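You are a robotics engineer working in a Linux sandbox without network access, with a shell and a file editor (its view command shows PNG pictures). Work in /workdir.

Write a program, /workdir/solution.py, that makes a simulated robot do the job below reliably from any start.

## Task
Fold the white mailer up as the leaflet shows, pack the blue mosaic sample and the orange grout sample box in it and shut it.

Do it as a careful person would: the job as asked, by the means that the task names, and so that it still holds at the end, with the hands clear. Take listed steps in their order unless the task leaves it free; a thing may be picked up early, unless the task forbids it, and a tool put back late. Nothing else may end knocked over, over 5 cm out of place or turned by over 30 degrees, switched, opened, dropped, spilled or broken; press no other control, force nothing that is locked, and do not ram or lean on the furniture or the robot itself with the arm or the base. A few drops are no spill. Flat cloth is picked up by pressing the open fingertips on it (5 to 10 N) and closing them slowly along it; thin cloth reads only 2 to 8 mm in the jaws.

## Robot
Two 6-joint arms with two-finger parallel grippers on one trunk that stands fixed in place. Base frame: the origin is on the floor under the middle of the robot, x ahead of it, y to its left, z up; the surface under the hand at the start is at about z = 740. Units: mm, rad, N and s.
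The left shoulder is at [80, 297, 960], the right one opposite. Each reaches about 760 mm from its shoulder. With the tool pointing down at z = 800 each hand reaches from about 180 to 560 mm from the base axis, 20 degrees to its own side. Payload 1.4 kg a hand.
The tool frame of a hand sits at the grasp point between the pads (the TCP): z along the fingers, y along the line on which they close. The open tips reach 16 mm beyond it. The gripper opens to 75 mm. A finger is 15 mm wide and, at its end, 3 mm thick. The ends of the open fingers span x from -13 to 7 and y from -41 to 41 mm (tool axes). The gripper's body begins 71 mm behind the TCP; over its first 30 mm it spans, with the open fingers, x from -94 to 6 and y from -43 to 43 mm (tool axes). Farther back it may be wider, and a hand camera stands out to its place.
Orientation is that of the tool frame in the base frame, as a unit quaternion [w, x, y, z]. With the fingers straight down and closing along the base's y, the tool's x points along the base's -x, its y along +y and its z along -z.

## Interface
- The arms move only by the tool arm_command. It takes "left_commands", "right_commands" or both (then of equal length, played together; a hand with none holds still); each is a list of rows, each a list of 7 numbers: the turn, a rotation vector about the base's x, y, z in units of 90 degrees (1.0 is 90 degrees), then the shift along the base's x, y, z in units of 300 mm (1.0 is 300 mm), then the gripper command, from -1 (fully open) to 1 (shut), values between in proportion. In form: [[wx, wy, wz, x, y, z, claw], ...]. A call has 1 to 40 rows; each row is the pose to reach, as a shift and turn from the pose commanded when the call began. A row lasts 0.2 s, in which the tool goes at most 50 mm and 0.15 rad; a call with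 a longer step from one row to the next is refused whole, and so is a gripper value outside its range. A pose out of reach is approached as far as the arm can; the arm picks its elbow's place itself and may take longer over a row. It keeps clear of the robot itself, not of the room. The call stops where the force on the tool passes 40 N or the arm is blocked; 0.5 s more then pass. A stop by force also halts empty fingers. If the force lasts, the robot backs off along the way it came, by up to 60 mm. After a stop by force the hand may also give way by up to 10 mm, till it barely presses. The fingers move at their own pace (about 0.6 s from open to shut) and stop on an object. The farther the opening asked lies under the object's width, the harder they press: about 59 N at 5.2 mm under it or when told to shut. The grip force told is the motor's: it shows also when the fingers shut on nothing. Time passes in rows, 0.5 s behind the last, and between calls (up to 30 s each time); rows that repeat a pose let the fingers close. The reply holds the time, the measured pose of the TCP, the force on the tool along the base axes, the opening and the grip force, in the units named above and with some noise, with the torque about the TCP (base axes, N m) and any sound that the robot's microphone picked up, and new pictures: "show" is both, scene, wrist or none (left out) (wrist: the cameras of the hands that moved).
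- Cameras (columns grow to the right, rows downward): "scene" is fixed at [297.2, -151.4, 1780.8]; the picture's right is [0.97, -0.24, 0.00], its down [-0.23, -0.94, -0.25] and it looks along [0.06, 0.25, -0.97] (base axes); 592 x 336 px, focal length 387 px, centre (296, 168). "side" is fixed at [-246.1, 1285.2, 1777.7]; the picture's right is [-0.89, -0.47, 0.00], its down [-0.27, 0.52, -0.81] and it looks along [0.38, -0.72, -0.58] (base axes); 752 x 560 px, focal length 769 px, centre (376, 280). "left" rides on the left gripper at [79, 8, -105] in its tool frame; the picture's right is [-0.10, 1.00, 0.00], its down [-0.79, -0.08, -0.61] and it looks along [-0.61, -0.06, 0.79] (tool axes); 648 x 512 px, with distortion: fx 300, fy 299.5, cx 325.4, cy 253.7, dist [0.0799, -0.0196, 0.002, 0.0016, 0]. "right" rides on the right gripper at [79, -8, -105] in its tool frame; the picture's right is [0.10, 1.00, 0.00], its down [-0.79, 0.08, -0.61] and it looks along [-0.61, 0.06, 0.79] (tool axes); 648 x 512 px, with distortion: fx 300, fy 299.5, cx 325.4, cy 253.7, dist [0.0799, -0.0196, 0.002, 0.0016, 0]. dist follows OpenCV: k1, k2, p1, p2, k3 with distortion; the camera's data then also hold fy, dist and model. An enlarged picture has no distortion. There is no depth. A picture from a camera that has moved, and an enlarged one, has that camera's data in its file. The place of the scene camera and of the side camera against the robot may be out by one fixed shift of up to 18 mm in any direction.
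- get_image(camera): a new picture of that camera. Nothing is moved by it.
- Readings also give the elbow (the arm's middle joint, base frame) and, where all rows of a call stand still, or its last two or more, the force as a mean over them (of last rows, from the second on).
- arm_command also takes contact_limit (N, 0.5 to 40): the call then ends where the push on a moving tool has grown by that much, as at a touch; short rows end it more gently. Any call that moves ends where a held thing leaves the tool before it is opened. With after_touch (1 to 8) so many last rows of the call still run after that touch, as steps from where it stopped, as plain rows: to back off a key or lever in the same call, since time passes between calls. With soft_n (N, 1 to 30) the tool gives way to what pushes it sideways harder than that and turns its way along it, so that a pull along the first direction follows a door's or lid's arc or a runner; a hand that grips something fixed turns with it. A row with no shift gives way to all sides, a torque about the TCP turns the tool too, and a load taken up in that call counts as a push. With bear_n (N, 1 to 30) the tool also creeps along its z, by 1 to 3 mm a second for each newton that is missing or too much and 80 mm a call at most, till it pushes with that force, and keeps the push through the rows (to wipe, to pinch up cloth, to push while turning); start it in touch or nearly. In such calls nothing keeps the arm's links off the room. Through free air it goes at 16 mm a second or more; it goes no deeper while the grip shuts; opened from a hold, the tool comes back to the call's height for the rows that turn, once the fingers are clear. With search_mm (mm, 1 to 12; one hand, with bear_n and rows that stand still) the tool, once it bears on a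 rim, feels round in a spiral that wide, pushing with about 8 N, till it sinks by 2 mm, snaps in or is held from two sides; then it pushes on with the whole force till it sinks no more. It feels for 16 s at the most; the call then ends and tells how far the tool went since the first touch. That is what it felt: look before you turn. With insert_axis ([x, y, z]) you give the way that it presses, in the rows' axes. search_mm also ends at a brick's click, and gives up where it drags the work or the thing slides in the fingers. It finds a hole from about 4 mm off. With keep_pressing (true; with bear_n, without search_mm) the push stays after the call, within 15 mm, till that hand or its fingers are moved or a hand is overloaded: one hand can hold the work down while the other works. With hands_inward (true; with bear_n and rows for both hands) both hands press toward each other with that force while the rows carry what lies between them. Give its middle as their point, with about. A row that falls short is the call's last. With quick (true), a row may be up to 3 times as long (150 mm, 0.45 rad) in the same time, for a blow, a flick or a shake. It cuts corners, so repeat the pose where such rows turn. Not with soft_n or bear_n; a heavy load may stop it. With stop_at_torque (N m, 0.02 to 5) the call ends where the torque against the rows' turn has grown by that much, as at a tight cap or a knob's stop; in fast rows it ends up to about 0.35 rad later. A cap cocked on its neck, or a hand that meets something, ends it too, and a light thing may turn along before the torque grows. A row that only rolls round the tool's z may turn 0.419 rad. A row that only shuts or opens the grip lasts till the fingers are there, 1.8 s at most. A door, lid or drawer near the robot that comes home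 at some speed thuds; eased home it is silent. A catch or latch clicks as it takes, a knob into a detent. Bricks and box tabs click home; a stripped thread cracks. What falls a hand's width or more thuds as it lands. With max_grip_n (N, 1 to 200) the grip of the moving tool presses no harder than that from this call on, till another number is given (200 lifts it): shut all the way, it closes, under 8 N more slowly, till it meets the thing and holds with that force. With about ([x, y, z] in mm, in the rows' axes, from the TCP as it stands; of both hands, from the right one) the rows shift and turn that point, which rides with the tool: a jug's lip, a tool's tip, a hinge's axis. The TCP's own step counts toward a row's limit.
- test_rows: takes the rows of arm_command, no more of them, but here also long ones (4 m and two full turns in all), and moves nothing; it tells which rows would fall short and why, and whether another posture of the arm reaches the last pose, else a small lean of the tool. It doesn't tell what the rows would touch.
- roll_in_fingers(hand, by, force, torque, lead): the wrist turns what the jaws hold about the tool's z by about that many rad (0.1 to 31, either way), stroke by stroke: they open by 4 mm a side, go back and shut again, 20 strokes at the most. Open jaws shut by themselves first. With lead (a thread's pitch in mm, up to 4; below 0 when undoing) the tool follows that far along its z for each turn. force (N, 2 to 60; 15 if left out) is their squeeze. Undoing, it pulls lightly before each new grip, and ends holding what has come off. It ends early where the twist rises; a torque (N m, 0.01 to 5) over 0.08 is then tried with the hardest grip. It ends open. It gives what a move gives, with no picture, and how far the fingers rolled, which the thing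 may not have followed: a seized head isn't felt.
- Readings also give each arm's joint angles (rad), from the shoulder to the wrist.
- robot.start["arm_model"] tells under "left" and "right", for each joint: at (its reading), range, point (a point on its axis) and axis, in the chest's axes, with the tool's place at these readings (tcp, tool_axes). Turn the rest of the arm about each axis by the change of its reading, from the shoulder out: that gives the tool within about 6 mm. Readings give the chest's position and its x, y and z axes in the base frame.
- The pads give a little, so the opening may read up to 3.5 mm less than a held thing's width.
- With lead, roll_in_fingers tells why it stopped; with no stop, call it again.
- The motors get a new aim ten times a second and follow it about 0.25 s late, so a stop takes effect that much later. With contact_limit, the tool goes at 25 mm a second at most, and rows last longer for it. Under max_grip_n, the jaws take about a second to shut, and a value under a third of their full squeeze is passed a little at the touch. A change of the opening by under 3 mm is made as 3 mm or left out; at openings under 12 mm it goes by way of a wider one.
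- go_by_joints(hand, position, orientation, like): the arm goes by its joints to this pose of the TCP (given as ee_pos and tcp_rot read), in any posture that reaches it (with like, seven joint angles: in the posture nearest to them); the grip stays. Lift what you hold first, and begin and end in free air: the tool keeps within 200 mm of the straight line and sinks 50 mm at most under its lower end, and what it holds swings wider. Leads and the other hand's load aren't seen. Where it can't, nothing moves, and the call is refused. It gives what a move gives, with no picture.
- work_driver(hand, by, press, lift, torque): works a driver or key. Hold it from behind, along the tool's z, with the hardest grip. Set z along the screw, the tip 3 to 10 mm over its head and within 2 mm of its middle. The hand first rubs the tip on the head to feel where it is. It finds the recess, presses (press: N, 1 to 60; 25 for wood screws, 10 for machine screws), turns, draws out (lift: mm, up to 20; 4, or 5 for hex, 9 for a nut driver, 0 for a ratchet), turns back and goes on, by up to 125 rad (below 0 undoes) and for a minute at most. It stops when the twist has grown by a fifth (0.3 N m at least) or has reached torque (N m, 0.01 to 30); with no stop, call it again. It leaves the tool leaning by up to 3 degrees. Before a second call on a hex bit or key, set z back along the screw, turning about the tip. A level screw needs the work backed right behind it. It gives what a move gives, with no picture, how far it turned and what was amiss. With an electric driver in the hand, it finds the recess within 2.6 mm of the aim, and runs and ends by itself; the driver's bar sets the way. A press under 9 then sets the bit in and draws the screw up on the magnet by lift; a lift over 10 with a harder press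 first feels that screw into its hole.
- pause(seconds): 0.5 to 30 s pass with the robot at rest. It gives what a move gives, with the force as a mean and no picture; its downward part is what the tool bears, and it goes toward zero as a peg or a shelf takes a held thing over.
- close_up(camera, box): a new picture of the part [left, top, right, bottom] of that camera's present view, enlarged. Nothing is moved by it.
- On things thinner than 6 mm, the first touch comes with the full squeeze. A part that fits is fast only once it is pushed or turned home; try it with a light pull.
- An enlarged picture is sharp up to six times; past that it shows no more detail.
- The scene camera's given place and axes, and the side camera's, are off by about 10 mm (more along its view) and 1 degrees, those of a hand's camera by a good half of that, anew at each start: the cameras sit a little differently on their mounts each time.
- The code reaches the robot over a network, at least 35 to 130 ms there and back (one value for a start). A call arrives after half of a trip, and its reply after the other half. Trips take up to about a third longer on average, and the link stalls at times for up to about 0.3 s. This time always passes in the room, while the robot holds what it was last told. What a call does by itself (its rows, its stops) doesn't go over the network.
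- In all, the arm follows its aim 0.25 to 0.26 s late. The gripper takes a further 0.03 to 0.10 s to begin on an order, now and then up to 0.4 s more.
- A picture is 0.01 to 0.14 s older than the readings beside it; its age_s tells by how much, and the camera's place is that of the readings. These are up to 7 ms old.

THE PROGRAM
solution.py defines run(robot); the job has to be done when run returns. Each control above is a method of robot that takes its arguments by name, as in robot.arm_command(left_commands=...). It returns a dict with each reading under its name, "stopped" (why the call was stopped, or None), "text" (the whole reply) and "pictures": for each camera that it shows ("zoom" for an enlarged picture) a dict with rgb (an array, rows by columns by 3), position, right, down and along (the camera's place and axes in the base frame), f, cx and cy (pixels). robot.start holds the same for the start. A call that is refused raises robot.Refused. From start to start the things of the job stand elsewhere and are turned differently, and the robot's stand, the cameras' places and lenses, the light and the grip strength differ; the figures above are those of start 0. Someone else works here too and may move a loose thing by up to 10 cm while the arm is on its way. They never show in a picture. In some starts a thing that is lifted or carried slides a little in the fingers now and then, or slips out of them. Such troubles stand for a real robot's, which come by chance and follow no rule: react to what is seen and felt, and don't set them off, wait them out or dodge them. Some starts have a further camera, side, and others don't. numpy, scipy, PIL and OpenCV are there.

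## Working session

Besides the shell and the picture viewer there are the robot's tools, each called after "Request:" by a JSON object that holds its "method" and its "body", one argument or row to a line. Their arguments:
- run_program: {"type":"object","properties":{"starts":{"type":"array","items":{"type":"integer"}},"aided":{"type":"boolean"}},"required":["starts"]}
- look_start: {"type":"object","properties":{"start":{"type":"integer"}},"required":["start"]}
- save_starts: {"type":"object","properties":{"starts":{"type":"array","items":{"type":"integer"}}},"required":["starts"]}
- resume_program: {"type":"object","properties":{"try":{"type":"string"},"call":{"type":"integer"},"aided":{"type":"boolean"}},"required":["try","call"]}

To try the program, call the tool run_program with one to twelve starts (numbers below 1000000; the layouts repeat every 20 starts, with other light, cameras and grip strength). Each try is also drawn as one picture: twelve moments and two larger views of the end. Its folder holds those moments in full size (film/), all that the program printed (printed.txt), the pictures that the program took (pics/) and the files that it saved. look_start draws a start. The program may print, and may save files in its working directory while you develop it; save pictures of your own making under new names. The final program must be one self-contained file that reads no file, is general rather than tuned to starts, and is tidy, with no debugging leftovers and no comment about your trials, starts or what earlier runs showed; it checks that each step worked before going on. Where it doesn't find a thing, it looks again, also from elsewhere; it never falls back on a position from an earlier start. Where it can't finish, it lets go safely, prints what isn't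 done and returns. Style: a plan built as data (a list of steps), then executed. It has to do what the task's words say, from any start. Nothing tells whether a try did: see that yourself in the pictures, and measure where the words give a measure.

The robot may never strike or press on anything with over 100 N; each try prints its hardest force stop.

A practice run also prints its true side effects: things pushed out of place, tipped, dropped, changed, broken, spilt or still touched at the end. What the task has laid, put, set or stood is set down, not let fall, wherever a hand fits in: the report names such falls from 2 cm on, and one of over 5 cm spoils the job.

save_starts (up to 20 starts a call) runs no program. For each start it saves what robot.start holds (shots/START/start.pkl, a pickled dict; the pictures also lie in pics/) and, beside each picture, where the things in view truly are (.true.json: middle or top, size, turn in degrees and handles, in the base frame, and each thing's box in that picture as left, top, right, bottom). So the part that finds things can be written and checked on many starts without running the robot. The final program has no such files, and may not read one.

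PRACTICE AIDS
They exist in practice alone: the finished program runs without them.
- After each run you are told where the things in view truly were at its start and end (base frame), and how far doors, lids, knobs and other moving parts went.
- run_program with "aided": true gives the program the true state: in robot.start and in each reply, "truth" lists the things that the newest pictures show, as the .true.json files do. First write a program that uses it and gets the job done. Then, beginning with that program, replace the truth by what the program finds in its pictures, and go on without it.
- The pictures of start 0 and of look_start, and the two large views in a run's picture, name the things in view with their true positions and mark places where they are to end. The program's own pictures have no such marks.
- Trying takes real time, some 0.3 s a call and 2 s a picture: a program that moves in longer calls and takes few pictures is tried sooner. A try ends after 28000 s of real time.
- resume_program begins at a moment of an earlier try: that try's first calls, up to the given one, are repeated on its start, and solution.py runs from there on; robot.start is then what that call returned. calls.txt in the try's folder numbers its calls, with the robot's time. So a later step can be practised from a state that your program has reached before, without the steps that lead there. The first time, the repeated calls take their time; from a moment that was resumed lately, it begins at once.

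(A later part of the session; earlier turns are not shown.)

```bash
cd /workdir/dev; cat core.py box.py job.py
```

```text
import math
import re
from itertools import product
import numpy as np
import cv2
from scipy.ndimage import map_coordinates
from scipy.spatial.distance import cdist
from scipy.spatial.transform import Rotation

# ---------------------------------------------------------------- geometry

def vec(*a):
    return np.array(a, float)


def unit(v):
    v = np.asarray(v, float)
    return v / np.linalg.norm(v)


def cross(a, b):
    return vec(a[1] * b[2] - a[2] * b[1], a[2] * b[0] - a[0] * b[2], a[0] * b[1] - a[1] * b[0])


def rot(w):
    return cv2.Rodrigues(np.asarray(w, float))[0]


def rotvec(R):
    return Rotation.from_matrix(R).as_rotvec()


def rx(deg):
    return rot([math.radians(deg), 0, 0])


def ry(deg):
    return rot([0, math.radians(deg), 0])


def rz(deg):
    return rot([0, 0, math.radians(deg)])


def sind(deg):
    return math.sin(math.radians(deg))


def cosd(deg):
    return math.cos(math.radians(deg))


def frame(z, x):
    """Tool axes with the fingers along z and the camera's side toward x."""
    z = unit(z)
    x = unit(np.asarray(x, float) - z * np.dot(x, z))
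    return np.column_stack([x, cross(z, x), z])


# ---------------------------------------------------------------- the arms

TIP = 16.0
TABLE = 740.0
SHOULDER = {"left": vec(60, 300, 960), "right": vec(60, -300, 960)}
Q_MIN = vec(-2.58, -1.535, 0.40, -1.535, -1.535, -2.059)
Q_MAX = vec(2.58, 2.059, 3.054, 1.535, 1.535, 2.059)
FLANGE = np.array([[0, 0, 1.0], [0, 1, 0], [-1, 0, 0]])
STIFFNESS = vec(80, 80, 80, 10, 10, 10)
DEAD_BAND = vec(0.0045, 0.014, 0.011, 0.009, 0.009, 0.007)
SAG = vec(0, -0.003, 0, -0.002, -0.001, 0)


def chain(side, q):
    """Fingertip, tool axes, and each joint's point and axis."""
    R = rot([0, 0, q[0]])
    across = R[:, 1]
    shoulder = SHOULDER[side] + 20 * R[:, 0]
    elbow = shoulder + R @ rot([0, q[1], 0]) @ vec(0, 0, 264)
    wrist = elbow + R @ rot([0, q[1] + q[2] - math.pi / 2, 0]) @ vec(245, 0, 60)
    R = R @ rot([0, q[1] + q[2] + q[3] - math.pi / 2, 0])
    centre, yaw_axis = wrist + 74 * R[:, 0], R[:, 2]
    R = R @ rot([0, 0, q[4]]) @ rot([q[5], 0, 0]) @ FLANGE
    points = np.array([SHOULDER[side], shoulder, elbow, wrist, centre, centre])
    axes = np.array([vec(0, 0, 1), across, across, across, yaw_axis, R[:, 2]])
    return centre + R @ vec(44, 0, 166.3 + TIP), R, points, axes


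def solve(side, tip, R):
    """Joint angles that put the fingertip there, or None."""
    w = tip - R @ vec(44, 0, 166.3 + TIP) - SHOULDER[side]
    q1 = math.atan2(w[1], w[0])
    local = rot([0, 0, -q1]) @ R
    q5 = math.asin(np.clip(local[1, 2], -1, 1))
    pitch = math.atan2(-local[2, 2], local[0, 2])
    r, h = math.hypot(w[0], w[1]) - 20 - 74 * math.cos(pitch), w[2] + 74 * math.sin(pitch)
    fore = math.hypot(245, 60)
    c = (r * r + h * h - 264 ** 2 - fore ** 2) / (2 * 264 * fore)
    if abs(c) > 1:
        return None
    bend = math.acos(c)
    q2 = math.atan2(r, h) - math.atan2(fore * math.sin(bend), 264 + fore * math.cos(bend))
    q3 = bend + math.atan2(60, 245)
    q4 = (pitch - q2 - q3 + 1.5 * math.pi) % (2 * math.pi) - math.pi
    roll = (rot([0, pitch, 0]) @ rot([0, 0, q5])).T @ local @ FLANGE.T
    return vec(q1, q2, q3, q4, q5, math.atan2(roll[2, 1], roll[1, 1]))


def slack(q):
    """How far (rad) a posture is from the nearest joint limit."""
    return -9.0 if q is None else min((q - Q_MIN).min(), (Q_MAX - q).min())


def jacobian(side, q):
    tip, _, points, axes = chain(side, q)
    return np.vstack([np.cross(axes, tip - points).T, axes.T])


def gravity_torque(side, q):
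    tip, R, P, A = chain(side, q)
    centres = np.array([(P[1] + P[2]) / 2, (P[2] + P[3]) / 2, (P[3] + P[4]) / 2, P[4], tip + R @ vec(-40, 0, -100)])
    weights = vec(1.47, 0.98, 0.47, 0.4, 0.72) * 9.81e-3
    torque = np.zeros(6)
    for j in range(1, 6):
        arm = weights[j - 1:] @ (centres[j - 1:] - P[j])
        torque[j] = arm[0] * A[j][1] - arm[1] * A[j][0]
    return torque


# ---------------------------------------------------------------- the mailer as hinged panels

def mailer_panels():
    """name: (parent, a point of its crease, the way from the crease to its far edge, outline on the flat blank)."""
    def band(a, b, half):
        return [(a, -half), (b, -half), (b, half), (a, half)]

    panels = {"floor": (None, (0, 0), (1, 0), band(-64, 64, 103)),
              "front": ("floor", (-64, 0), (-1, 0), band(-126.7, -64, 100)),
              "back": ("floor", (64, 0), (1, 0), band(64, 127, 100)),
              "lid": ("back", (127, 0), (1, 0), band(127, 251, 92)),
              "flap": ("lid", (251, 0), (1, 0), [(251, -87.5), (296, -87.5), (309.5, -73), (309.5, 73), (296, 87.5), (251, 87.5)])}
    ear = [(70, 100), (125, 100), (122.5, 135), (110.2, 159.5), (70, 159.5)]
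    wing = [(129.5, 92), (245, 92), (227.5, 146), (183, 146), (165.8, 136.3), (147.5, 122.6), (135.2, 109.5)]
    for side, s in (("left", 1), ("right", -1)):
        for name, parent, crease, outline in (
                ("front ear", "front", 100, [(-x, y) for x, y in ear]), ("back ear", "back", 100, ear), ("wing", "lid", 92, wing),
                ("outer", "floor", 103, [(-65.5, 103), (65.5, 103), (65.5, 166), (-65.5, 166)]),
                ("top", side + " outer", 166, [(-62, 166), (62, 166), (62, 173), (-62, 173)]),
                ("inner", side + " top", 173, [(-61.5, 173), (61.5, 173), (58.2, 233.6), (-58.2, 233.6)])):
            panels[side + " " + name] = (parent, (0, s * crease), (0, s), [(x, s * y) for x, y in outline])
    return panels


PANELS = mailer_panels()
UP, DOWN = vec(0, 0, 1), vec(0, 0, -1)


def folded(angles):
    """Each panel's turn and shift from the flat blank, in the mailer's frame."""
    frames = {"floor": (np.eye(3), np.zeros(3))}
    for name, (parent, point, way, _) in PANELS.items():
        if parent:
            R0, t0 = frames[parent]
            R, p = rot(cross(vec(*way, 0), UP) * math.radians(angles.get(name, 0))), vec(*point, 1.5)
            frames[name] = R0 @ R, t0 + R0 @ (p - R @ p)
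    return frames


def half_planes(outline):
    P = np.array(outline, float)
    N = (np.roll(P, -1, 0) - P)[:, ::-1] * [1, -1]
    N *= np.sign(((P - P.mean(0)) * N).sum(1))[:, None] / np.linalg.norm(N, axis=1)[:, None]
    return N, (N * P).sum(1)


BORDERS = {name: half_planes(panel[3]) for name, panel in PANELS.items()}


def panel_distance(name, frame_, points):
    Q = (points - frame_[1]) @ frame_[0]
    N, d = BORDERS[name]
    beside, above = (Q[:, :2] @ N.T - d).max(1), np.abs(Q[:, 2] - 1.5) - 1.5
    return np.hypot(np.maximum(beside, 0), np.maximum(above, 0)) + np.minimum(np.maximum(beside, above), 0)


# ---------------------------------------------------------------- the robot as balls

def beads(a, b, radius, count):
    return np.column_stack([np.linspace(a, b, count), np.full(count, radius)])


def finger_balls():
    balls = []
    for depth in (1.5, 4, 7, 10, 14, 18, 23, 28, 34, 41, 49, 58, 68):
        r = np.interp(depth, (0, 16, 36, 56, 66), (3, 6, 12, 22, 27)) / 2
        back = np.interp(depth, (0, 16, 36, 51, 66), (-6, -20, -41, -58, -96))
        balls.append(beads((back + r, r, -depth), (6 - r, r, -depth), r, math.ceil((6 - back) / r / 1.7)))
    return np.vstack(balls)


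FINGER = finger_balls()
PALM = np.vstack([beads((-82, y, -96), (-6, y, -96), 14, 5) for y in (-30, -10, 10, 30)]
                 + [beads((-44, 0, -125), (-44, 0, -200), 29, 5), beads((0, 0, -134), (65, 0, -134), 7, 6)])


def fingers(gap):
    finger = FINGER + [0, gap / 2, 0, 0]
    return np.vstack([finger, finger * [1, -1, 1, 1]])


def arm_balls(side, q, gap):
    """Balls (x, y, z, radius) that fill the hand and the arm; the two fingers come first."""
    tip, R, P, A = chain(side, q)
    tool = np.vstack([fingers(gap), PALM, [85, 8 if side == "left" else -8, -134, 22]])
    tool[:, :3] = tip + tool[:, :3] @ R.T
    return np.vstack([tool, beads(P[4] - 20 * A[4], P[4] + 65 * A[4], 30, 5),
                      beads(P[3], 0.6 * P[3] + 0.4 * P[4] + 40 * A[4], 32, 3), beads(P[3], P[2], 32, 9)])


def block_distance(points, low, high):
    d = np.maximum(vec(*low) - points, points - vec(*high))
    return np.linalg.norm(np.maximum(d, 0), axis=1) + np.minimum(d.max(1), 0)


class Mailer:
    """Where the mailer lies (x, y, heading), how far each crease is folded, and how far its left side is tilted up."""

    def __init__(self, place, angles=(), tilt=0.0):
        self.place, self.angles, self.tilt = np.array(place, float), {**dict.fromkeys(PANELS, 0.0), **dict(angles)}, tilt

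    def but(self, angles=(), **changes):
        return Mailer(**{**vars(self), **changes, "angles": {**self.angles, **dict(angles)}})

    def way(self, *v):
        return rz(self.place[2]) @ vec(*v)

    def at(self, *p):
        return vec(*self.place[:2], TABLE) + self.way(*p)

    def locate(self, point):
        return (point - self.at(0, 0, 0)) @ rz(self.place[2])

    def axes(self, x, y, spin):
        """Tool axes: the wrist leans x degrees toward the lid and y to the left; the camera is turned by spin from the lid's side."""
        return rz(self.place[2]) @ ry(x) @ rx(-y) @ frame(DOWN, (cosd(spin), sind(spin), 0))

    def frames(self):
        B, T, edge = rz(self.place[2]), rx(self.tilt), vec(0, -103 * np.sign(self.tilt), 1.5)
        return {name: (B @ T @ R, self.at(*(edge + T @ (t - edge)))) for name, (R, t) in folded(self.angles).items()}


class Crease:
    """Places and tool axes round a panel's crease; angles count from the panel lying flat."""

    def __init__(self, mailer, name):
        parent, point, way, outline = PANELS[name]
        R, t = mailer.frames()[parent]
        self.width = ((np.array(outline) - point) @ way).max()
        self.stiffness = np.ptp(np.array(outline) @ np.abs(way[::-1])) * 0.0218
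        self.origin, self.out, self.up = R @ vec(*point, 1.5) + t, R @ vec(*way, 0), R[:, 2]
        self.along = R @ vec(abs(way[1]), abs(way[0]), 0)

    def ray(self, angle):
        return self.out * cosd(angle) + self.up * sind(angle)

    def at(self, along, radius, angle=0, above=0):
        return self.origin + along * self.along + radius * self.ray(angle) + above * self.ray(angle + 90)

    def axes(self, roll, lean, flip):
        """Jaws across the crease: square to a panel at the angle roll, leaning along the crease."""
        y, z = flip * self.ray(roll), -cosd(lean) * self.ray(roll + 90) - sind(lean) * self.along
        return np.column_stack([cross(y, z), y, z])

    def locate(self, point):
        d = point - self.origin
        return d @ self.along, d @ self.out, d @ self.up

    def angle_of(self, way):
        return (math.degrees(math.atan2(way @ self.up, way @ self.out)) + 90) % 360 - 90


# ---------------------------------------------------------------- moving among the things

OTHER = {"left": "right", "right": "left"}
SIGN = {"left": 1, "right": -1, "back": 1, "front": -1}
PARK = {"left": vec(0.9, -0.1, 1.5, 1.3, 0, 0), "right": vec(-0.9, -0.1, 1.5, 1.3, 0, 0)}
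DEPTH = np.r_[-FINGER[:, 2], -FINGER[:, 2], np.full(len(PALM) + 18, 200.0)]
NO_PUSH = np.zeros(6)


def wrench(*loads):
    """The push of forces that act at offsets from the middle of the fingertips."""
    return np.r_[sum(f for _, f in loads), sum(cross(r, f) for r, f in loads)]


class Bench(Rig):
    """The robot with what it knows of the things on the table."""

    def __init__(self, robot):
        super().__init__(robot)
        self.mailer, self.held, self.leaflet, self.board = None, None, 2000.0, None
        self.dice = np.random.default_rng(0)

    def balls(self, side, q=None, jaws=None):
        hand = self.hands[side]
        q = hand.q if q is None else q
        return arm_balls(side, q + hand.drift(q, hand.error), hand.gap if jaws is None else jaws)

    def rooms(self, side, q, jaws, frames, other, touching=()):
        """The room that each ball of an arm has to each thing."""
        balls = self.balls(side, q, jaws)
        P, r = balls[:, :3], balls[:, 3]
        rooms = {"table": P[:, 2] - TABLE - r,
                 "trunk": block_distance(P, (-100, -450, 795), (160, 450, 860)) - r - 15,
                 "leaflet": (self.leaflet - P[:, 0]) * 0.8 + (P[:, 2] - TABLE) * 0.6 - r}
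        if self.board is not None:
            rooms["samples"] = block_distance(P, self.board - (90, 70, 50), self.board + (90, 70, 0)) - r
        if other is not None:
            rooms["other arm"] = (cdist(P, other[:, :3]) - other[:, 3]).min(1) - r - 15
        for name, frame_ in frames.items():
            rooms[name] = panel_distance(name, frame_, P) - r + 1000 * (DEPTH < 200) * (name in touching)
        return rooms

    def margin(self, side, tip, R, jaws, mailer, touching=(), other=None):
        """How safely a hand can work in this pose, in mm; parts near the fingertips need less room."""
        q = self.hands[side].posture(tip, R)
        if slack(q) < 0:
            return -100 + 100 * max(slack(q), -1), "reach"
        scale, deep = np.clip(80 / DEPTH, 1, 4), DEPTH > 12
        rooms = self.rooms(side, q, jaws, mailer.frames(), other, touching)
        bend = math.pi + math.atan2(60, 245) - q[2], q[2] - 0.6
        return min((100 * min(slack(q), *bend), "reach"), *(((room * scale)[deep].min(), name) for name, room in rooms.items()))

    def choose(self, side, options, poses, touching=(), enough=18):
        """The first option whose poses (tip, axes, jaws, mailer) leave enough room, else the roomiest."""
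        best, other = (-1e9, None, None), self.balls(OTHER[side])
        for option in options:
            worst = (1e9, None)
            for pose in poses(*option):
                worst = min(worst, self.margin(side, *pose, touching, other))
                if worst[0] <= best[0]:
                    break
            if worst[0] > best[0]:
                best = (*worst, option)
            if best[0] >= enough:
                break
        if best[0] < -6:
            raise Trouble("the %s hand has no room to work (%s)" % (side, best[1]))
        self.chosen = best
        return best[2]

    def route(self, side, goal, jaws):
        """Postures that lead to the goal through free air."""
        hand, frames, other = self.hands[side], self.mailer.frames(), self.balls(OTHER[side])
        reach = vec(450, 450, 400, 260, 190, 110)

        def room(q):
            return min(r.min() for r in self.rooms(side, q, jaws, frames, other).values())

        def length(a, b):
            return np.linalg.norm((b - a) * reach)

        ends = [(q, room(q) - 2) for q in (hand.q, goal)]

        def free(a, b, wanted):
            t, total = 0.0, length(a, b) + 1e-6
            while t < 1:
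                q = a + t * (b - a)
                spare = room(q) - min(wanted, *(r + 0.03 * length(q, end) for end, r in ends))
                if spare < 0:
                    return False
                t += max(8, 0.8 * spare) / total
            return True

        for wanted in (28, 18, 10):
            if free(hand.q, goal, wanted):
                return [goal]
            shares, spreads = self.dice.uniform(-0.1, 1.1, (260, 1)), self.dice.uniform(0.1, 0.7, (260, 1))
            vias = hand.q + shares * (goal - hand.q) + spreads * (self.dice.normal(size=(260, 6)) * 0.6 + (0, -0.4, -0.5, 0, 0, 0))
            vias = sorted(np.clip(vias, Q_MIN + 0.15, Q_MAX - 0.15), key=lambda q: length(hand.q, q) + length(q, goal))
            firsts, lasts = [], []
            for q in (q for q in vias if q[2] > 0.7 and room(q) > wanted):
                first, last = free(hand.q, q, wanted), free(q, goal, wanted)
                if first and last:
                    return [q, goal]
                for way in [[q, b] for b in lasts[:6] if first] + [[a, q] for a in firsts[:6] if last]:
                    if free(*way, wanted):
                        return way + [goal]
                firsts, lasts = firsts + [q] * first, lasts + [q] * last
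        raise Trouble("the %s hand finds no free way" % side)

    def fly(self, side, tip, R, jaws, **options):
        q = self.hands[side].posture(tip, R)
        if slack(q) < 0:
            raise Trouble("the %s hand cannot reach %s" % (side, np.round(tip)))
        self.swing(side, self.route(side, q, max(jaws, self.hands[side].gap)), jaws, **options)
        self.hands[side].goal = tip, R

    def park(self, side):
        if np.abs(self.hands[side].q - PARK[side]).max() > 0.1:
            self.swing(side, self.route(side, PARK[side], self.hands[side].gap))

    def go(self, side, *stops, **options):
        self.move({side: stops}, **options)

    def wait(self, seconds):
        self.call("pause", seconds=seconds)

    def let_go(self, side, jaws, back):
        """Opens the jaws where they stand and draws the hand back by that vector."""
        self.anchor(side)
        self.go(side, (None, None, jaws, NO_PUSH), rest=2)
        hand = self.hands[side]
        tip, R = hand.goal
        ends = [(tip + back, rot(share * cross(R[:, 2], DOWN)) @ R) for share in (0, 0.15, 0.3, 0.5)]
        self.go(side, next((end for end in ends if slack(hand.posture(*end)) > 0.03), (tip + back / 3, R)), step=20, rest=0)

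    def carry(self, side, name):
        """Notes how the hand holds a wall, so that its readings tell where the mailer is."""
        (tip, R), (F, t) = self.hands[side].pose(), self.mailer.frames()[name]
        self.held = side, name, R.T @ F, R.T @ (t - tip)

    def feel(self):
        """Updates the mailer's place from the hand that holds it."""
        side, name, F, t = self.held
        tip, R = self.hands[side].pose()
        _, point, way, _ = PANELS[name]
        F, t, hinge, along = R @ F, tip + R @ t, vec(*point, 1.5), cross(UP, vec(*way, 0))
        heading = math.degrees(math.atan2(cross(along, F @ along)[2], along @ F @ along))
        place = vec(*(F @ hinge + t - rz(heading) @ hinge)[:2], heading)
        angle = Crease(Mailer(place), name).angle_of(F @ vec(*way, 0))
        self.mailer = self.mailer.but({name: angle} if name == "front" else {}, place=place)
        return self.mailer

    def holding(self, mailer, press=0.0):
        """The holding hand's stop for that state of the mailer, bearing on the wall's foot with press."""
        _, name, F0, t0 = self.held
        (F, t), crease = mailer.frames()[name], Crease(mailer, name)
        R = F @ F0.T
        tip = t - R @ t0
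        spring = cross(crease.out, UP) * crease.stiffness * 40 * (name == "front")
        return tip, R, None, wrench((crease.at(0.7 * crease.locate(tip)[0], 0) - tip, press * DOWN)) + np.r_[0, 0, 0, spring]
```

```bash
cd /workdir/dev; cat rig.py dev2.py vis.py calib.py
```

```text
# ---------------------------------------------------------------- the hands

WIDE = 75.0
ERROR_PRIOR = vec(*[0] * 12, 0.6e-3, 1e-3, 10e-3, 3e-3, 0, 0, 0, 0, -0.006)
ERROR_SIGMA = vec(0.02, 0.02, 0.02, 0.05, 0.05, 0.06, 6, 6, 6, 0.008, 0.008, 0.008,
                  0.5e-3, 1e-3, 3e-3, 3e-3, 2, 2, 1.5, 0.003, 0.003)
PLAY = vec(0.0025, 0.0006, 0, 0, 0.0012, 0.001)
FLEX = vec(0.06, 0.06, 0.07, 0.08, 0.06, 0.06)


def rows_between(side, q0, q1):
    """How many rows a straight way in the joints needs."""
    fastest = 0
    poses = [chain(side, q0 + (q1 - q0) * t)[:2] for t in np.linspace(0, 1, 9 if np.abs(q1 - q0).max() > 0.1 else 2)]
    for (p0, R0), (p1, R1) in zip(poses, poses[1:]):
        shift = np.linalg.norm(p1 - p0 - TIP * (R1 - R0)[:, 2])
        fastest = max(fastest, shift / 44, np.linalg.norm(rotvec(R1 @ R0.T)) / 0.135)
    return max(1, math.ceil(fastest * (len(poses) - 1)))


class Hand:
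    """One arm: its readings, what it was last told, and how its readings err."""

    def __init__(self, side, start):
        self.side = side
        self.error = ERROR_PRIOR.copy()
        self.read(start)
        self.aim = self.q.copy()
        self.way = np.zeros(6)
        self.jaws = min(self.gap, WIDE)
        self.push = np.zeros(6)
        self.goal = self.pose()
        pic, (tip, R, _, _) = start["pictures"][side], chain(side, self.q)
        self.mount = R.T @ (pic["position"] - tip), R.T @ axes_of(pic)

    def read(self, reply):
        j, s = reply[self.side + "_joint angles"], (-1 if self.side == "left" else 1)
        q = vec(s * j[0], j[1], j[3], j[4], -s * (j[5] - math.pi / 2), s * j[6])
        self.q = q
        self.gap = reply[self.side + "_finger_gap"]
        self.grip = reply[self.side + "_grip_force"]
        self.force = np.array(reply[self.side + "_ft_force"], float)

    def drift(self, q, error):
        return error[:6] + vec(0, *error[12:16], 0) * gravity_torque(self.side, q)

    def model(self, q, give, error):
        """True fingertip pose for these motor angles."""
        tip, R, _, _ = chain(self.side, q + self.drift(q, error) - give)
        tilt, foot = rot([*error[19:21], 0]), SHOULDER[self.side]
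        return foot + error[16:19] + tilt @ (tip - foot), tilt @ R

    def lean(self):
        """How far the links trail their motors, by play and by bending under a push."""
        lag = self.aim - self.q
        return PLAY * np.tanh(lag / 0.003) + FLEX * (lag - np.clip(lag, SAG - DEAD_BAND, SAG + DEAD_BAND))

    def pose(self):
        return self.model(self.q, self.lean(), self.error)

    def felt(self):
        """The force with which the fingertip pushes, as the joints' lag shows it."""
        A = jacobian(self.side, self.q)[:3].T / 1000 / (STIFFNESS * DEAD_BAND)[:, None]
        return np.linalg.solve(A.T @ A + 0.01 * np.eye(3), A.T @ ((self.aim - self.q - SAG) / DEAD_BAND))

    def lens(self, error):
        return self.mount[0] + error[6:9], rot(error[9:12]) @ self.mount[1]

    def camera(self):
        (tip, R), (p, C) = self.pose(), self.lens(self.error)
        return tip + R @ p, R @ C

    def posture(self, tip, R):
        """Motor angles for a true fingertip pose, or None."""
        tilt, foot = rot([*self.error[19:21], 0]), SHOULDER[self.side]
        q = solve(self.side, foot + tilt.T @ (tip - foot - self.error[16:19]), tilt.T @ R)
        return None if q is None else q - self.drift(q, self.error)

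    def rows(self, aims):
        """Rows of an arm command for a list of (joint aim, jaws)."""
        (p0, R0, _, _), rows = chain(self.side, self.aim), []
        for q, jaws in aims:
            p, R, _, _ = chain(self.side, q)
            shift = p - p0 - TIP * (R - R0)[:, 2]
            rows.append(np.r_[rotvec(R @ R0.T) / (math.pi / 2), shift / 300, np.clip(1 - 2 * jaws / WIDE, -1, 1)].tolist())
        return rows


class Trouble(Exception):
    pass


class Rig:
    """Both hands, moved along true fingertip paths in spite of soft, sticky joints."""

    def __init__(self, robot):
        self.robot = robot
        self.reply = robot.start
        self.hands = {side: Hand(side, robot.start) for side in SHOULDER}
        self.views = {k: v for k, v in robot.start["pictures"].items() if k not in SHOULDER}

    def call(self, name, **args):
        self.reply = getattr(self.robot, name)(**args)
        if "left_ee_pos" in self.reply:
            for hand in self.hands.values():
                hand.read(self.reply)
        return self.reply

    def send(self, aims, tries=5, **options):
        """Plays lists of (joint aim, jaws), one list for each moving hand; card that slides off a finger does not end them."""
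        count = max(len(a) for a in aims.values())
        aims = {s: a + [a[-1]] * (count - len(a)) for s, a in aims.items()}
        steps = {s: [] for s in aims}
        last = {s: self.hands[s].aim for s in aims}
        for k in range(count):
            parts = max(rows_between(s, last[s], a[k][0]) for s, a in aims.items())
            for s, a in aims.items():
                steps[s] += [(last[s] + (a[k][0] - last[s]) * (i + 1) / parts, a[k][1]) for i in range(parts)]
                last[s] = a[k][0]
        total = len(next(iter(steps.values())))
        for first in range(0, total, 40):
            args = {s + "_commands": self.hands[s].rows(a[first:first + 40]) for s, a in steps.items()}
            reply = self.call("arm_command", **args, **(options if first + 40 >= total else {}))
            halted = reply["stopped"] or ("short" in reply["text"] and reply["text"])
            for s, a in steps.items():
                hand = self.hands[s]
                hand.aim, hand.jaws = a[first:first + 40][-1]
                if halted:
                    hand.aim = hand.q.copy()
            if halted and "left the tool" in halted and tries:
                row = re.search(r"row (\d+)", reply["text"])
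                done = min(first + int(row[1]) - 1, total - 1) if row else first
                return self.send({s: a[done:] for s, a in steps.items()}, tries - 1, **options)
            if halted:
                for s in steps:
                    self.hands[s].goal, self.hands[s].push = self.hands[s].pose(), np.zeros(6)
                raise Trouble("the arm was stopped: " + halted)

    def aims_along(self, side, stops, step=30.0, turn=7.0):
        """Joint aims through stops (tip, axes, jaws, push); None keeps the last value."""
        hand = self.hands[side]
        (tip0, R0), jaws, push0 = hand.goal, hand.jaws, hand.push
        q0, out = hand.q, []
        for stop in stops:
            tip, R, jaws, push = [b if a is None else a for a, b in zip([*stop, None, None, None], (tip0, R0, jaws, push0))]
            push, w = np.r_[push, 0, 0, 0, 0, 0][:6], rotvec(R @ R0.T)
            n = max(1, math.ceil(np.linalg.norm(tip - tip0) / step), math.ceil(math.degrees(np.linalg.norm(w)) / turn),
                    math.ceil(np.linalg.norm((push - push0)[:3]) / 4))
            for t in np.arange(1, n + 1) / n:
                q = hand.posture(tip0 + t * (tip - tip0), rot(t * w) @ R0)
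                if slack(q) < 0:
                    raise Trouble("the %s hand cannot reach %s" % (side, np.round(tip)))
                hand.way = np.clip(hand.way + (q - q0) / 0.0015, -1, 1)
                load = jacobian(side, q).T @ (push0 + t * (push - push0)) / 1000
                out.append((np.clip(q + SAG + (DEAD_BAND + PLAY) * hand.way + load * (1 + FLEX) / STIFFNESS, Q_MIN, Q_MAX), jaws))
                q0 = q
            tip0, R0, push0 = tip, R, push
        hand.goal, hand.push = (tip0, R0), push0
        return out

    def move(self, paths, step=30.0, turn=7.0, rest=1, **options):
        aims = {s: self.aims_along(s, stops, step, turn) for s, stops in paths.items()}
        self.send({s: a + [a[-1]] * rest for s, a in aims.items()}, **options)

    def swing(self, side, postures, jaws=None, **options):
        """Goes by the joints through these postures, in free air."""
        hand, aims = self.hands[side], []
        for q0, q in zip([hand.q, *postures], postures):
            hand.way = np.clip((q - q0) / 0.0015, -1, 1)
            aims.append((q + SAG + DEAD_BAND * hand.way, hand.jaws if jaws is None else jaws))
        hand.goal, hand.push = hand.model(postures[-1], PLAY * hand.way, hand.error), np.zeros(6)
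        self.send({side: aims + aims[-1:]}, **options)

    def settle(self, *sides, within=1.2, tries=3):
        """Trims the aim of free hands till their tips stand at the goal."""
        for _ in range(tries):
            aims = {}
            for s in sides:
                hand = self.hands[s]
                if np.linalg.norm(hand.pose()[0] - hand.goal[0]) < within:
                    continue
                miss = hand.posture(*hand.goal) - hand.posture(*hand.pose())
                way = np.sign(miss) * (np.abs(miss) * np.linalg.norm(jacobian(s, hand.q)[:3], axis=0) > 0.4)
                lead = way * np.maximum(way * (hand.aim - hand.q), 0.8 * DEAD_BAND + way * SAG)
                hand.way = np.where(way == 0, hand.way, way)
                aims[s] = [(np.clip(np.where(way == 0, hand.aim, hand.q + miss + lead), Q_MIN, Q_MAX), hand.jaws)] * 2
            if not aims:
                return
            self.send(aims)

    def track(self, side, stops, most=8.0, **options):
        """Goes through the stops one by one, and pushes harder, by most newtons at most, where the tip falls behind."""
        hand, extra = self.hands[side], np.zeros(6)
        for tip, R, jaws, push in stops:
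            self.move({side: [(tip, R, jaws, np.r_[push, 0, 0, 0][:6] + extra)]}, **{"rest": 0, **options})
            J = jacobian(side, hand.q)[:3]
            extra[:3] += np.linalg.solve(J / STIFFNESS @ J.T / 1000 + 0.8 * np.eye(3), hand.goal[0] - hand.pose()[0])
            extra *= most / max(most, np.linalg.norm(extra))
            self.note("track %s" % np.round(extra[:3], 1), side); self.peek()

    def anchor(self, side):
        """Takes the place where the hand stands as its goal."""
        hand = self.hands[side]
        hand.goal, hand.way = hand.pose(), np.zeros(6)

    def touch(self, side, way, far, force=5.0, step=1.5):
        """Feels along way till the tip meets something; returns whether it did."""
        hand = self.hands[side]
        start, R = hand.goal
        for k in range(1, int(far / step) + 1):
            before = hand.pose()[0]
            self.move({side: [(start + way * step * k, R)]}, rest=0)
            if k > 1 and hand.felt() @ way > force and (hand.pose()[0] - before) @ way < 0.5 * step:
                self.anchor(side)
                return True
        return False


import pickle, base64, zlib, builtins, traceback
np.set_printoptions(precision=1,suppress=True,linewidth=190)
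def print(*a,**k):
    with open('out.txt','a') as f: builtins.print(*a,file=f)
KEYS={'front wall':'front','back wall':'back','lid':'lid','tuck flap':'flap','lid flap':'flap','flap':'flap'}
for _s in('left','right'): KEYS.update({_s+' front ear':_s+' front ear',_s+' back ear':_s+' back ear',_s+' outer wall':_s+' outer',_s+' wall top':_s+' top',_s+' inner wall':_s+' inner',_s+' lid wing':_s+' wing'})
def short(angles): return ' '.join(''.join(w[0] for w in k.split()).upper()+('l' if k=='flap' else '')+'=%.1f'%v for k,v in sorted(angles.items()) if abs(v)>2)
class Dev(BASE if 'BASE' in globals() else Bench):
    n=0; pics=False
    def call(s,name,**a):
        r=Rig.call(s,name,**a); s.n+=1
        if name=='arm_command':
            odd=[l for l in r['text'].split('\n') if l and not l.startswith(('left_','right_','t:','chest','left joints','right joints','stops so far'))]
            if odd: print('TEXT',s.n,odd,r['stopped'],r['left_ft_force'],r['right_ft_force'])
        return r
    def choose(s,side,*a,**k):
        o=Bench.choose(s,side,*a,**k); print('   choose',side,'%.0f'%s.chosen[0],s.chosen[1:]); return o
    def note(s,tag,side):
        x=s.hands[side]; p,R=x.pose(); B=rz(s.mailer.place[2])
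        print(s.n,'  ',tag,side[0],'tip',B.T@(p-s.mailer.at(0,0,0)),'err',B.T@(p-x.goal[0]),'rot',np.degrees(B.T@rotvec(R@x.goal[1].T)),'F',B.T@x.felt(),'gap',x.gap,'grip',x.grip)
    verbose=False
    def peek(s):
        if s.verbose: s.truth('',['scene'])
    def zoom(s,cam,P,mm):
        c=s.views[cam]; Q=(P-c['position'])@axes_of(c); u,v=project(c,Q); H,W=c['shape'][:2]; b=min(H/2,c['f']*mm/Q[2]/2); a=b*W/H
        u=np.clip(u,a,W-a); v=np.clip(v,b,H-b)
        return s.call('close_up',camera=cam,box=[int(u-a),int(v-b),int(u+a),int(v+b)])
    def truth(s,tag='',cams=None,mm=430):
        if 'MOCK' in globals(): return
        T={}; s.shots={}
        for cam in cams or list(s.views):
            r=s.zoom(cam,s.mailer.at(30,0,70),mm); T.update({t['name']:t for t in r.get('truth',[])}); s.shots[cam]=r['pictures'].get('zoom')
        ang={KEYS.get(n[13:],n):t['now'] for n,t in T.items() if 'now' in t}; m=T.get('white mailer'); place=None; s.T=T
        if m:
            place=vec(*m['centre'][:2],m['yaw']+90); f=Mailer((0,0,0),{**s.mailer.angles,**ang}).frames(); A=[];Bs=[]
            for n,t in T.items():
                k=KEYS.get(n[13:]); mid={'front':(-95.4,0),'back':(95.5,0),'lid':(189,0),'outer':(0,134.5),'top':(0,169.5),'inner':(0,204)}.get(k and k.split()[-1])
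                if mid and abs(ang.get(k,0))<3: A.append((f[k][0]@vec(mid[0],mid[1]*(-1 if 'right' in k else 1),1.5)+f[k][1])[:2]); Bs.append(t['centre'][:2])
            if len(A)>=2:
                A=np.array(A+[(0,0)]); Bs=np.array(Bs+[m['centre'][:2]]); a=A-A.mean(0); b=Bs-Bs.mean(0); yaw=np.degrees(np.arctan2((a[:,0]*b[:,1]-a[:,1]*b[:,0]).sum(),(a*b).sum()))
                if abs(yaw-place[2])<1: place[2]=yaw
            if not hasattr(s,'bias'): s.bias=s.mailer.place-place
            place=place+s.bias
        print(s.n,'t=%.0f'%s.reply.get('t',0),tag,'box',place,'off',None if m is None else (place-s.mailer.place,m['centre'][2],m['tilt']),short(ang))
        return place,ang
    def look(s,expect=(),moved=4):
        s.mailer=s.mailer.but(expect)
        if 'MOCK' in globals(): return
        prior=s.mailer; place,ang=s.truth('look',list(s.views))
        s.mailer=s.mailer.but(ang,place=s.mailer.place if place is None else place)
        if getattr(s,'held',None): s.carry(*s.held[:2])
        for h in s.hands: s.shots[h]=s.call('get_image',camera=h)['pictures'][h]
        pickle.dump(dict(shots=s.shots,prior=(prior.place,prior.angles),true=(s.mailer.place,s.mailer.angles),expect=dict(expect),bias=s.bias,hands={h:dict(x.__dict__) for h,x in s.hands.items()},T=s.T),open('look_%03d.pkl'%s.n,'wb'))
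    def save(s,tag):
        d={k:v for k,v in s.__dict__.items() if k not in('robot','reply','hands','shots','T','dice','mailer')}; d['hands']={h:dict(x.__dict__) for h,x in s.hands.items()}; d['mailer']=(s.mailer.place,s.mailer.angles)
        pickle.dump(d,open('state_%s.pkl'%tag,'wb')); print('SAVED',tag,'call',s.n)
def dev(robot):
    if 'STATE' in globals():
        g=Dev.__new__(Dev); d=pickle.loads(zlib.decompress(base64.b64decode(STATE))); g.__dict__.update(d); g.robot=robot; g.reply=robot.start; g.dice=np.random.default_rng(0); g.mailer=Mailer(*d['mailer'])
        for h,v in d['hands'].items():
            x=Hand.__new__(Hand); x.__dict__.update(v); g.hands[h]=x
        return g
    g=Dev(robot)
    g.views={k:{**{a:b for a,b in v.items() if a!='rgb'},'shape':v['rgb'].shape} for k,v in g.views.items()}
    T={t['name']:t for t in robot.start['truth']}; m=T['white mailer']; place=vec(*m['centre'][:2],m['yaw']+90); g.mailer=Mailer(place)
    g.leaflet=max(g.mailer.at(309,y,0)[0] for y in(-80,80))+10
    g.board=vec(*np.mean([T[n]['centre'][:2] for n in('blue mosaic sample','orange grout sample box')],0),772)
    if 'MOCK' in globals():
        g.park('right'); return g
    rng=np.random.default_rng(1); shots={h:[] for h in SHOULDER}; DN=np.diag([-1.,1,-1])
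    for h,o in (('right','left'),('left','right')):
        g.park(o); x=g.hands[h]
        while len(shots[h])<8:
            p=g.mailer.at(rng.uniform(-90,90),rng.uniform(-130,130),rng.uniform(60,120))
            R=rz(np.degrees(np.arctan2(*(p-SHOULDER[h])[1::-1])))@ry(rng.uniform(-40,25))@rx(rng.uniform(-35,35))@rz(rng.uniform(-100,100))@DN
            cam=p+R@vec(79,0,-121); al=R@vec(-0.61,0,0.79)
            if al[2]>-0.65 or g.margin(h,p,R,75,g.mailer)[0]<15: continue
            hit=rz(-g.mailer.place[2])@(cam+al*(740-cam[2])/al[2]-g.mailer.at(0,0,0))
            if abs(hit[1])>150 or not -90<hit[0]<200: continue
            g.fly(h,p,R,75,show='wrist'); sh=shot_of(x,g.reply['pictures'][h],g.mailer.place)
            if sh: shots[h].append(sh); g.mailer.place=adjust(g,{k:v for k,v in shots.items() if v},g.mailer.place)
            else: print('no fit')
        print(h,'%.2f'%x.misfit,x.error[:6]*1e3,x.error[6:9],g.mailer.place)
    g.look(); g.save('cal')
    return g
def run(robot):
    g=dev(robot)
    try: exp(g)
    except Exception as e: print(traceback.format_exc()[-500:])


# ---------------------------------------------------------------- cameras

def axes_of(pic):
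    return Rotation.from_matrix(np.column_stack([pic["right"], pic["down"], pic["along"]])).as_matrix()


def project(pic, Q):
    """Pixels of points given in the camera's frame."""
    z = np.maximum(Q[..., 2], 1e-3)
    x, y = Q[..., 0] / z, Q[..., 1] / z
    if "dist" in pic:
        k1, k2, p1, p2, k3 = pic["dist"]
        r2 = np.minimum(x * x + y * y, 2.5)
        d = 1 + k1 * r2 + k2 * r2 ** 2 + k3 * r2 ** 3
        x, y = x * d + 2 * p1 * x * y + p2 * (r2 + 2 * x * x), y * d + p1 * (r2 + 2 * y * y) + 2 * p2 * x * y
    return np.stack([pic["cx"] + pic["f"] * x, pic["cy"] + pic.get("fy", pic["f"]) * y], -1)


def rays(pic, uv):
    K = np.array([[pic["f"], 0, pic["cx"]], [0, pic.get("fy", pic["f"]), pic["cy"]], [0, 0, 1.0]])
    xy = cv2.undistortPoints(np.asarray(uv, float).reshape(-1, 1, 2), K, np.array(pic.get("dist", [0] * 5), float))
    return np.column_stack([xy.reshape(-1, 2), np.ones(len(xy))])


def sample(image, uv, order=1):
    return map_coordinates(image, [uv[..., 1] - 0.5, uv[..., 0] - 0.5], order=order, mode="nearest")


# ---------------------------------------------------------------- the flat blank as a calibration target

OUTLINE = [
    [(-126.7, 11), (-126.7, 100)], [(-124.5, 100), (-122.5, 135)], [(-122, 135), (-110, 159.5), (-70, 159.5)],
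    [(-65.5, 160), (-65.5, 166.5)], [(-61.7, 168), (-58.2, 233.6), (-46, 233.6)], [(-21, 233.6), (21, 233.6)],
    [(46, 233.6), (58.2, 233.6), (61.7, 168)], [(65.5, 166.5), (65.5, 160)],
    [(70, 159.6), (110.2, 159.6), (122.5, 135)], [(123, 135), (125, 100)],
    [(131, 97.5), (135.2, 109.5), (147.5, 122.6), (165.8, 136.3), (183, 146), (227.5, 146), (245, 92)],
    [(254, 87.5), (290, 87.5)], [(309.5, 67), (309.5, 0)],
    [(46.8, 99), (20.5, 99), (20.5, 94.6), (46.8, 94.6), (46.8, 99)],
    [(-20.5, 99), (-46.8, 99), (-46.8, 94.6), (-20.5, 94.6), (-20.5, 99)]]
APEXES = np.array([[5.5, -38.7, -0.5], [5.5, 38.7, -0.5]])


def outline_points():
    points, normals = [], []
    for line in OUTLINE:
        for a, b in zip(np.array(line, float), np.array(line[1:], float)):
            length = np.linalg.norm(b - a)
            t = (b - a) / length
            for s in np.arange(1.5, length - 1.2, 3):
                for m in (1, -1):
                    points.append([a[0] + s * t[0], m * (a[1] + s * t[1]), 3])
                    normals.append([-t[1], m * t[0], 0])
    return np.array(points), np.array(normals)


def fit_blank(pic, p, C, reaches=(34, 24, 14, 8, 4, 3)):
    """Refines a camera's pose (p, C) in the blank's frame; returns it with the count of matched edge points."""
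    P, N = outline_points()
    blue = cv2.GaussianBlur(pic["rgb"][..., 2].astype(np.float32), (0, 0), 0.7)
    dark = (cv2.GaussianBlur(pic["rgb"].max(2), (0, 0), 1.5) < 60).astype(np.uint8)
    dark = cv2.dilate(cv2.morphologyEx(dark, cv2.MORPH_OPEN, np.ones((9, 9))), np.ones((11, 11)))
    size = vec(*blue.shape[::-1])
    index = np.arange(len(P))
    for reach in reaches:
        uv = project(pic, (P - p) @ C)
        along = project(pic, (P + np.cross(N, [0, 0, 0.5]) - p) @ C) - uv
        n = along[:, ::-1] * [1, -1] / (np.linalg.norm(along, axis=1)[:, None] + 1e-9)
        n *= np.sign(((project(pic, (P + 0.5 * N - p) @ C) - uv) * n).sum(1))[:, None]
        s = np.arange(-reach - 1, reach + 1.01, 0.5)
        line = uv[:, None] + s[None, :, None] * n[:, None]
        profile = sample(blue, line)
        fall = (profile[:, :-2] - profile[:, 2:]) * (1 - sample(dark, line, 0)[:, 1:-1])
        k = np.clip(np.argmax(fall * (1 - 0.5 * (s[1:-1] / reach) ** 2), 1), 1, fall.shape[1] - 2)
        a, b, c = fall[index, k - 1], fall[index, k], fall[index, k + 1]
        found = uv + n * (s[1:-1][k] + 0.5 * np.clip(0.5 * (a - c) / np.minimum(a - 2 * b + c, -1e-3), -1, 1))[:, None]
        seen = ((P - p) @ C[:, 2] > 30) & (uv > 4).all(1) & (uv < size - 4).all(1) & (b > 6)

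        def miss(x):
            return ((project(pic, (P - p - x[:3]) @ rot(x[3:] / 200) @ C) - found) * n).sum(1)

        for _ in range(4):
            r = miss(np.zeros(6))
            J = np.column_stack([(miss(e) - r) / 1e-3 for e in np.eye(6) * 1e-3])
            w = seen / (1 + (r / max(0.5, reach / 6)) ** 2) ** 2
            information = J.T @ (J * w[:, None])
            x = -np.linalg.solve(information + 0.01 * np.eye(6), J.T @ (w * r))
            p, C = p + x[:3], rot(x[3:] / 200) @ C
    good = seen & (np.abs(r) < 1.2)
    return p, C, information, good.sum(), good.sum() / max(seen.sum(), 1)


def find_apexes(pics):
    """Pixels of the two open fingertips, from pictures with changing backgrounds."""
    steady = np.percentile([pic["rgb"][..., 2] for pic in pics], 85, axis=0).astype(np.float32)
    out = []
    for a, b in ((170, 328), (328, 490)):
        part = steady[150:300, a:b]
        level = (np.percentile(part[-25:], 5) + np.median(part[:30])) / 2
        big = cv2.resize(part, None, fx=8, fy=8, interpolation=cv2.INTER_CUBIC)
        _, labels, stats, _ = cv2.connectedComponentsWithStats((big < level).astype(np.uint8))
        v, u = np.nonzero(labels == 1 + np.argmax(stats[1:, 4]))
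        out.append((a + (u[v < v.min() + 8].mean() + 0.5) / 8, 150 + v.min() / 8))
    return np.array(out)


def adjust(rig, shots, place):
    """Fits both arms' errors and the blank's place (x, y, heading) to the shots."""
    sides, n = list(shots), len(ERROR_PRIOR)
    apexes = {s: find_apexes([shot["pic"] for shot in shots[s]]) for s in sides if len(shots[s]) >= 3}

    def misfit(x, side):
        hand, error = rig.hands[side], ERROR_PRIOR + x[:n] * ERROR_SIGMA
        origin, B = vec(place[0] + x[n], place[1] + x[n + 1], TABLE), rz(place[2] + x[n + 2] / 4)
        lens_p, lens_C = hand.lens(error)
        out = [x[:n]]
        for shot in shots[side]:
            tip, R = hand.model(shot["q"], shot["lean"], error)
            E = B.T @ R @ lens_C @ shot["C"].T
            out.append(shot["weight"] @ vec(*(B.T @ (tip + R @ lens_p - origin) - shot["p"]), 200 * E[2, 1], 200 * E[0, 2], 200 * E[1, 0]))
        if side in apexes:
            out.append(3 * (project(shots[side][0]["pic"], (APEXES - lens_p) @ lens_C) - apexes[side]).ravel())
        return np.concatenate(out)

    x = np.concatenate([(rig.hands[s].error - ERROR_PRIOR) / ERROR_SIGMA for s in sides] + [np.zeros(3)])
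    for _ in range(4):
        H, g = np.diag([0.0] * (len(x) - 3) + [0.003] * 3), np.zeros(len(x))
        for k, s in enumerate(sides):
            own = np.r_[k * n:k * n + n, len(x) - 3:len(x)]
            r = misfit(x[own], s)
            J = np.column_stack([(misfit(x[own] + e, s) - r) / 1e-3 for e in np.eye(n + 3) * 1e-3])
            w = np.ones(len(r))
            w[n:] = 1 / np.sqrt(1 + (r[n:] / 2) ** 2)
            H[np.ix_(own, own)] += J.T @ (J * w[:, None])
            g[own] += J.T @ (w * r)
        x -= np.linalg.solve(H, g)
    for k, s in enumerate(sides):
        rig.hands[s].error = ERROR_PRIOR + x[k * n:k * n + n] * ERROR_SIGMA
        rig.hands[s].misfit = np.sqrt(np.mean(misfit(np.r_[x[k * n:k * n + n], x[-3:]], s)[n:] ** 2))
    return place + x[-3:] * [1, 1, 0.25]


def shot_of(hand, pic, place):
    origin, B = vec(place[0], place[1], TABLE), rz(place[2])
    p, C = hand.camera()
    p, C, information, count, share = fit_blank(pic, B.T @ (p - origin), B.T @ C)
    if count < 100 or share < 0.6:
        return None
    spread = np.linalg.inv(information + 1e-4 * np.eye(6)) * 2 + np.diag([0.6] * 3 + [0.4] * 3) ** 2
    return dict(pic=pic, q=hand.q.copy(), lean=hand.lean(), p=p, C=C, weight=np.linalg.cholesky(np.linalg.inv(spread)).T)
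```

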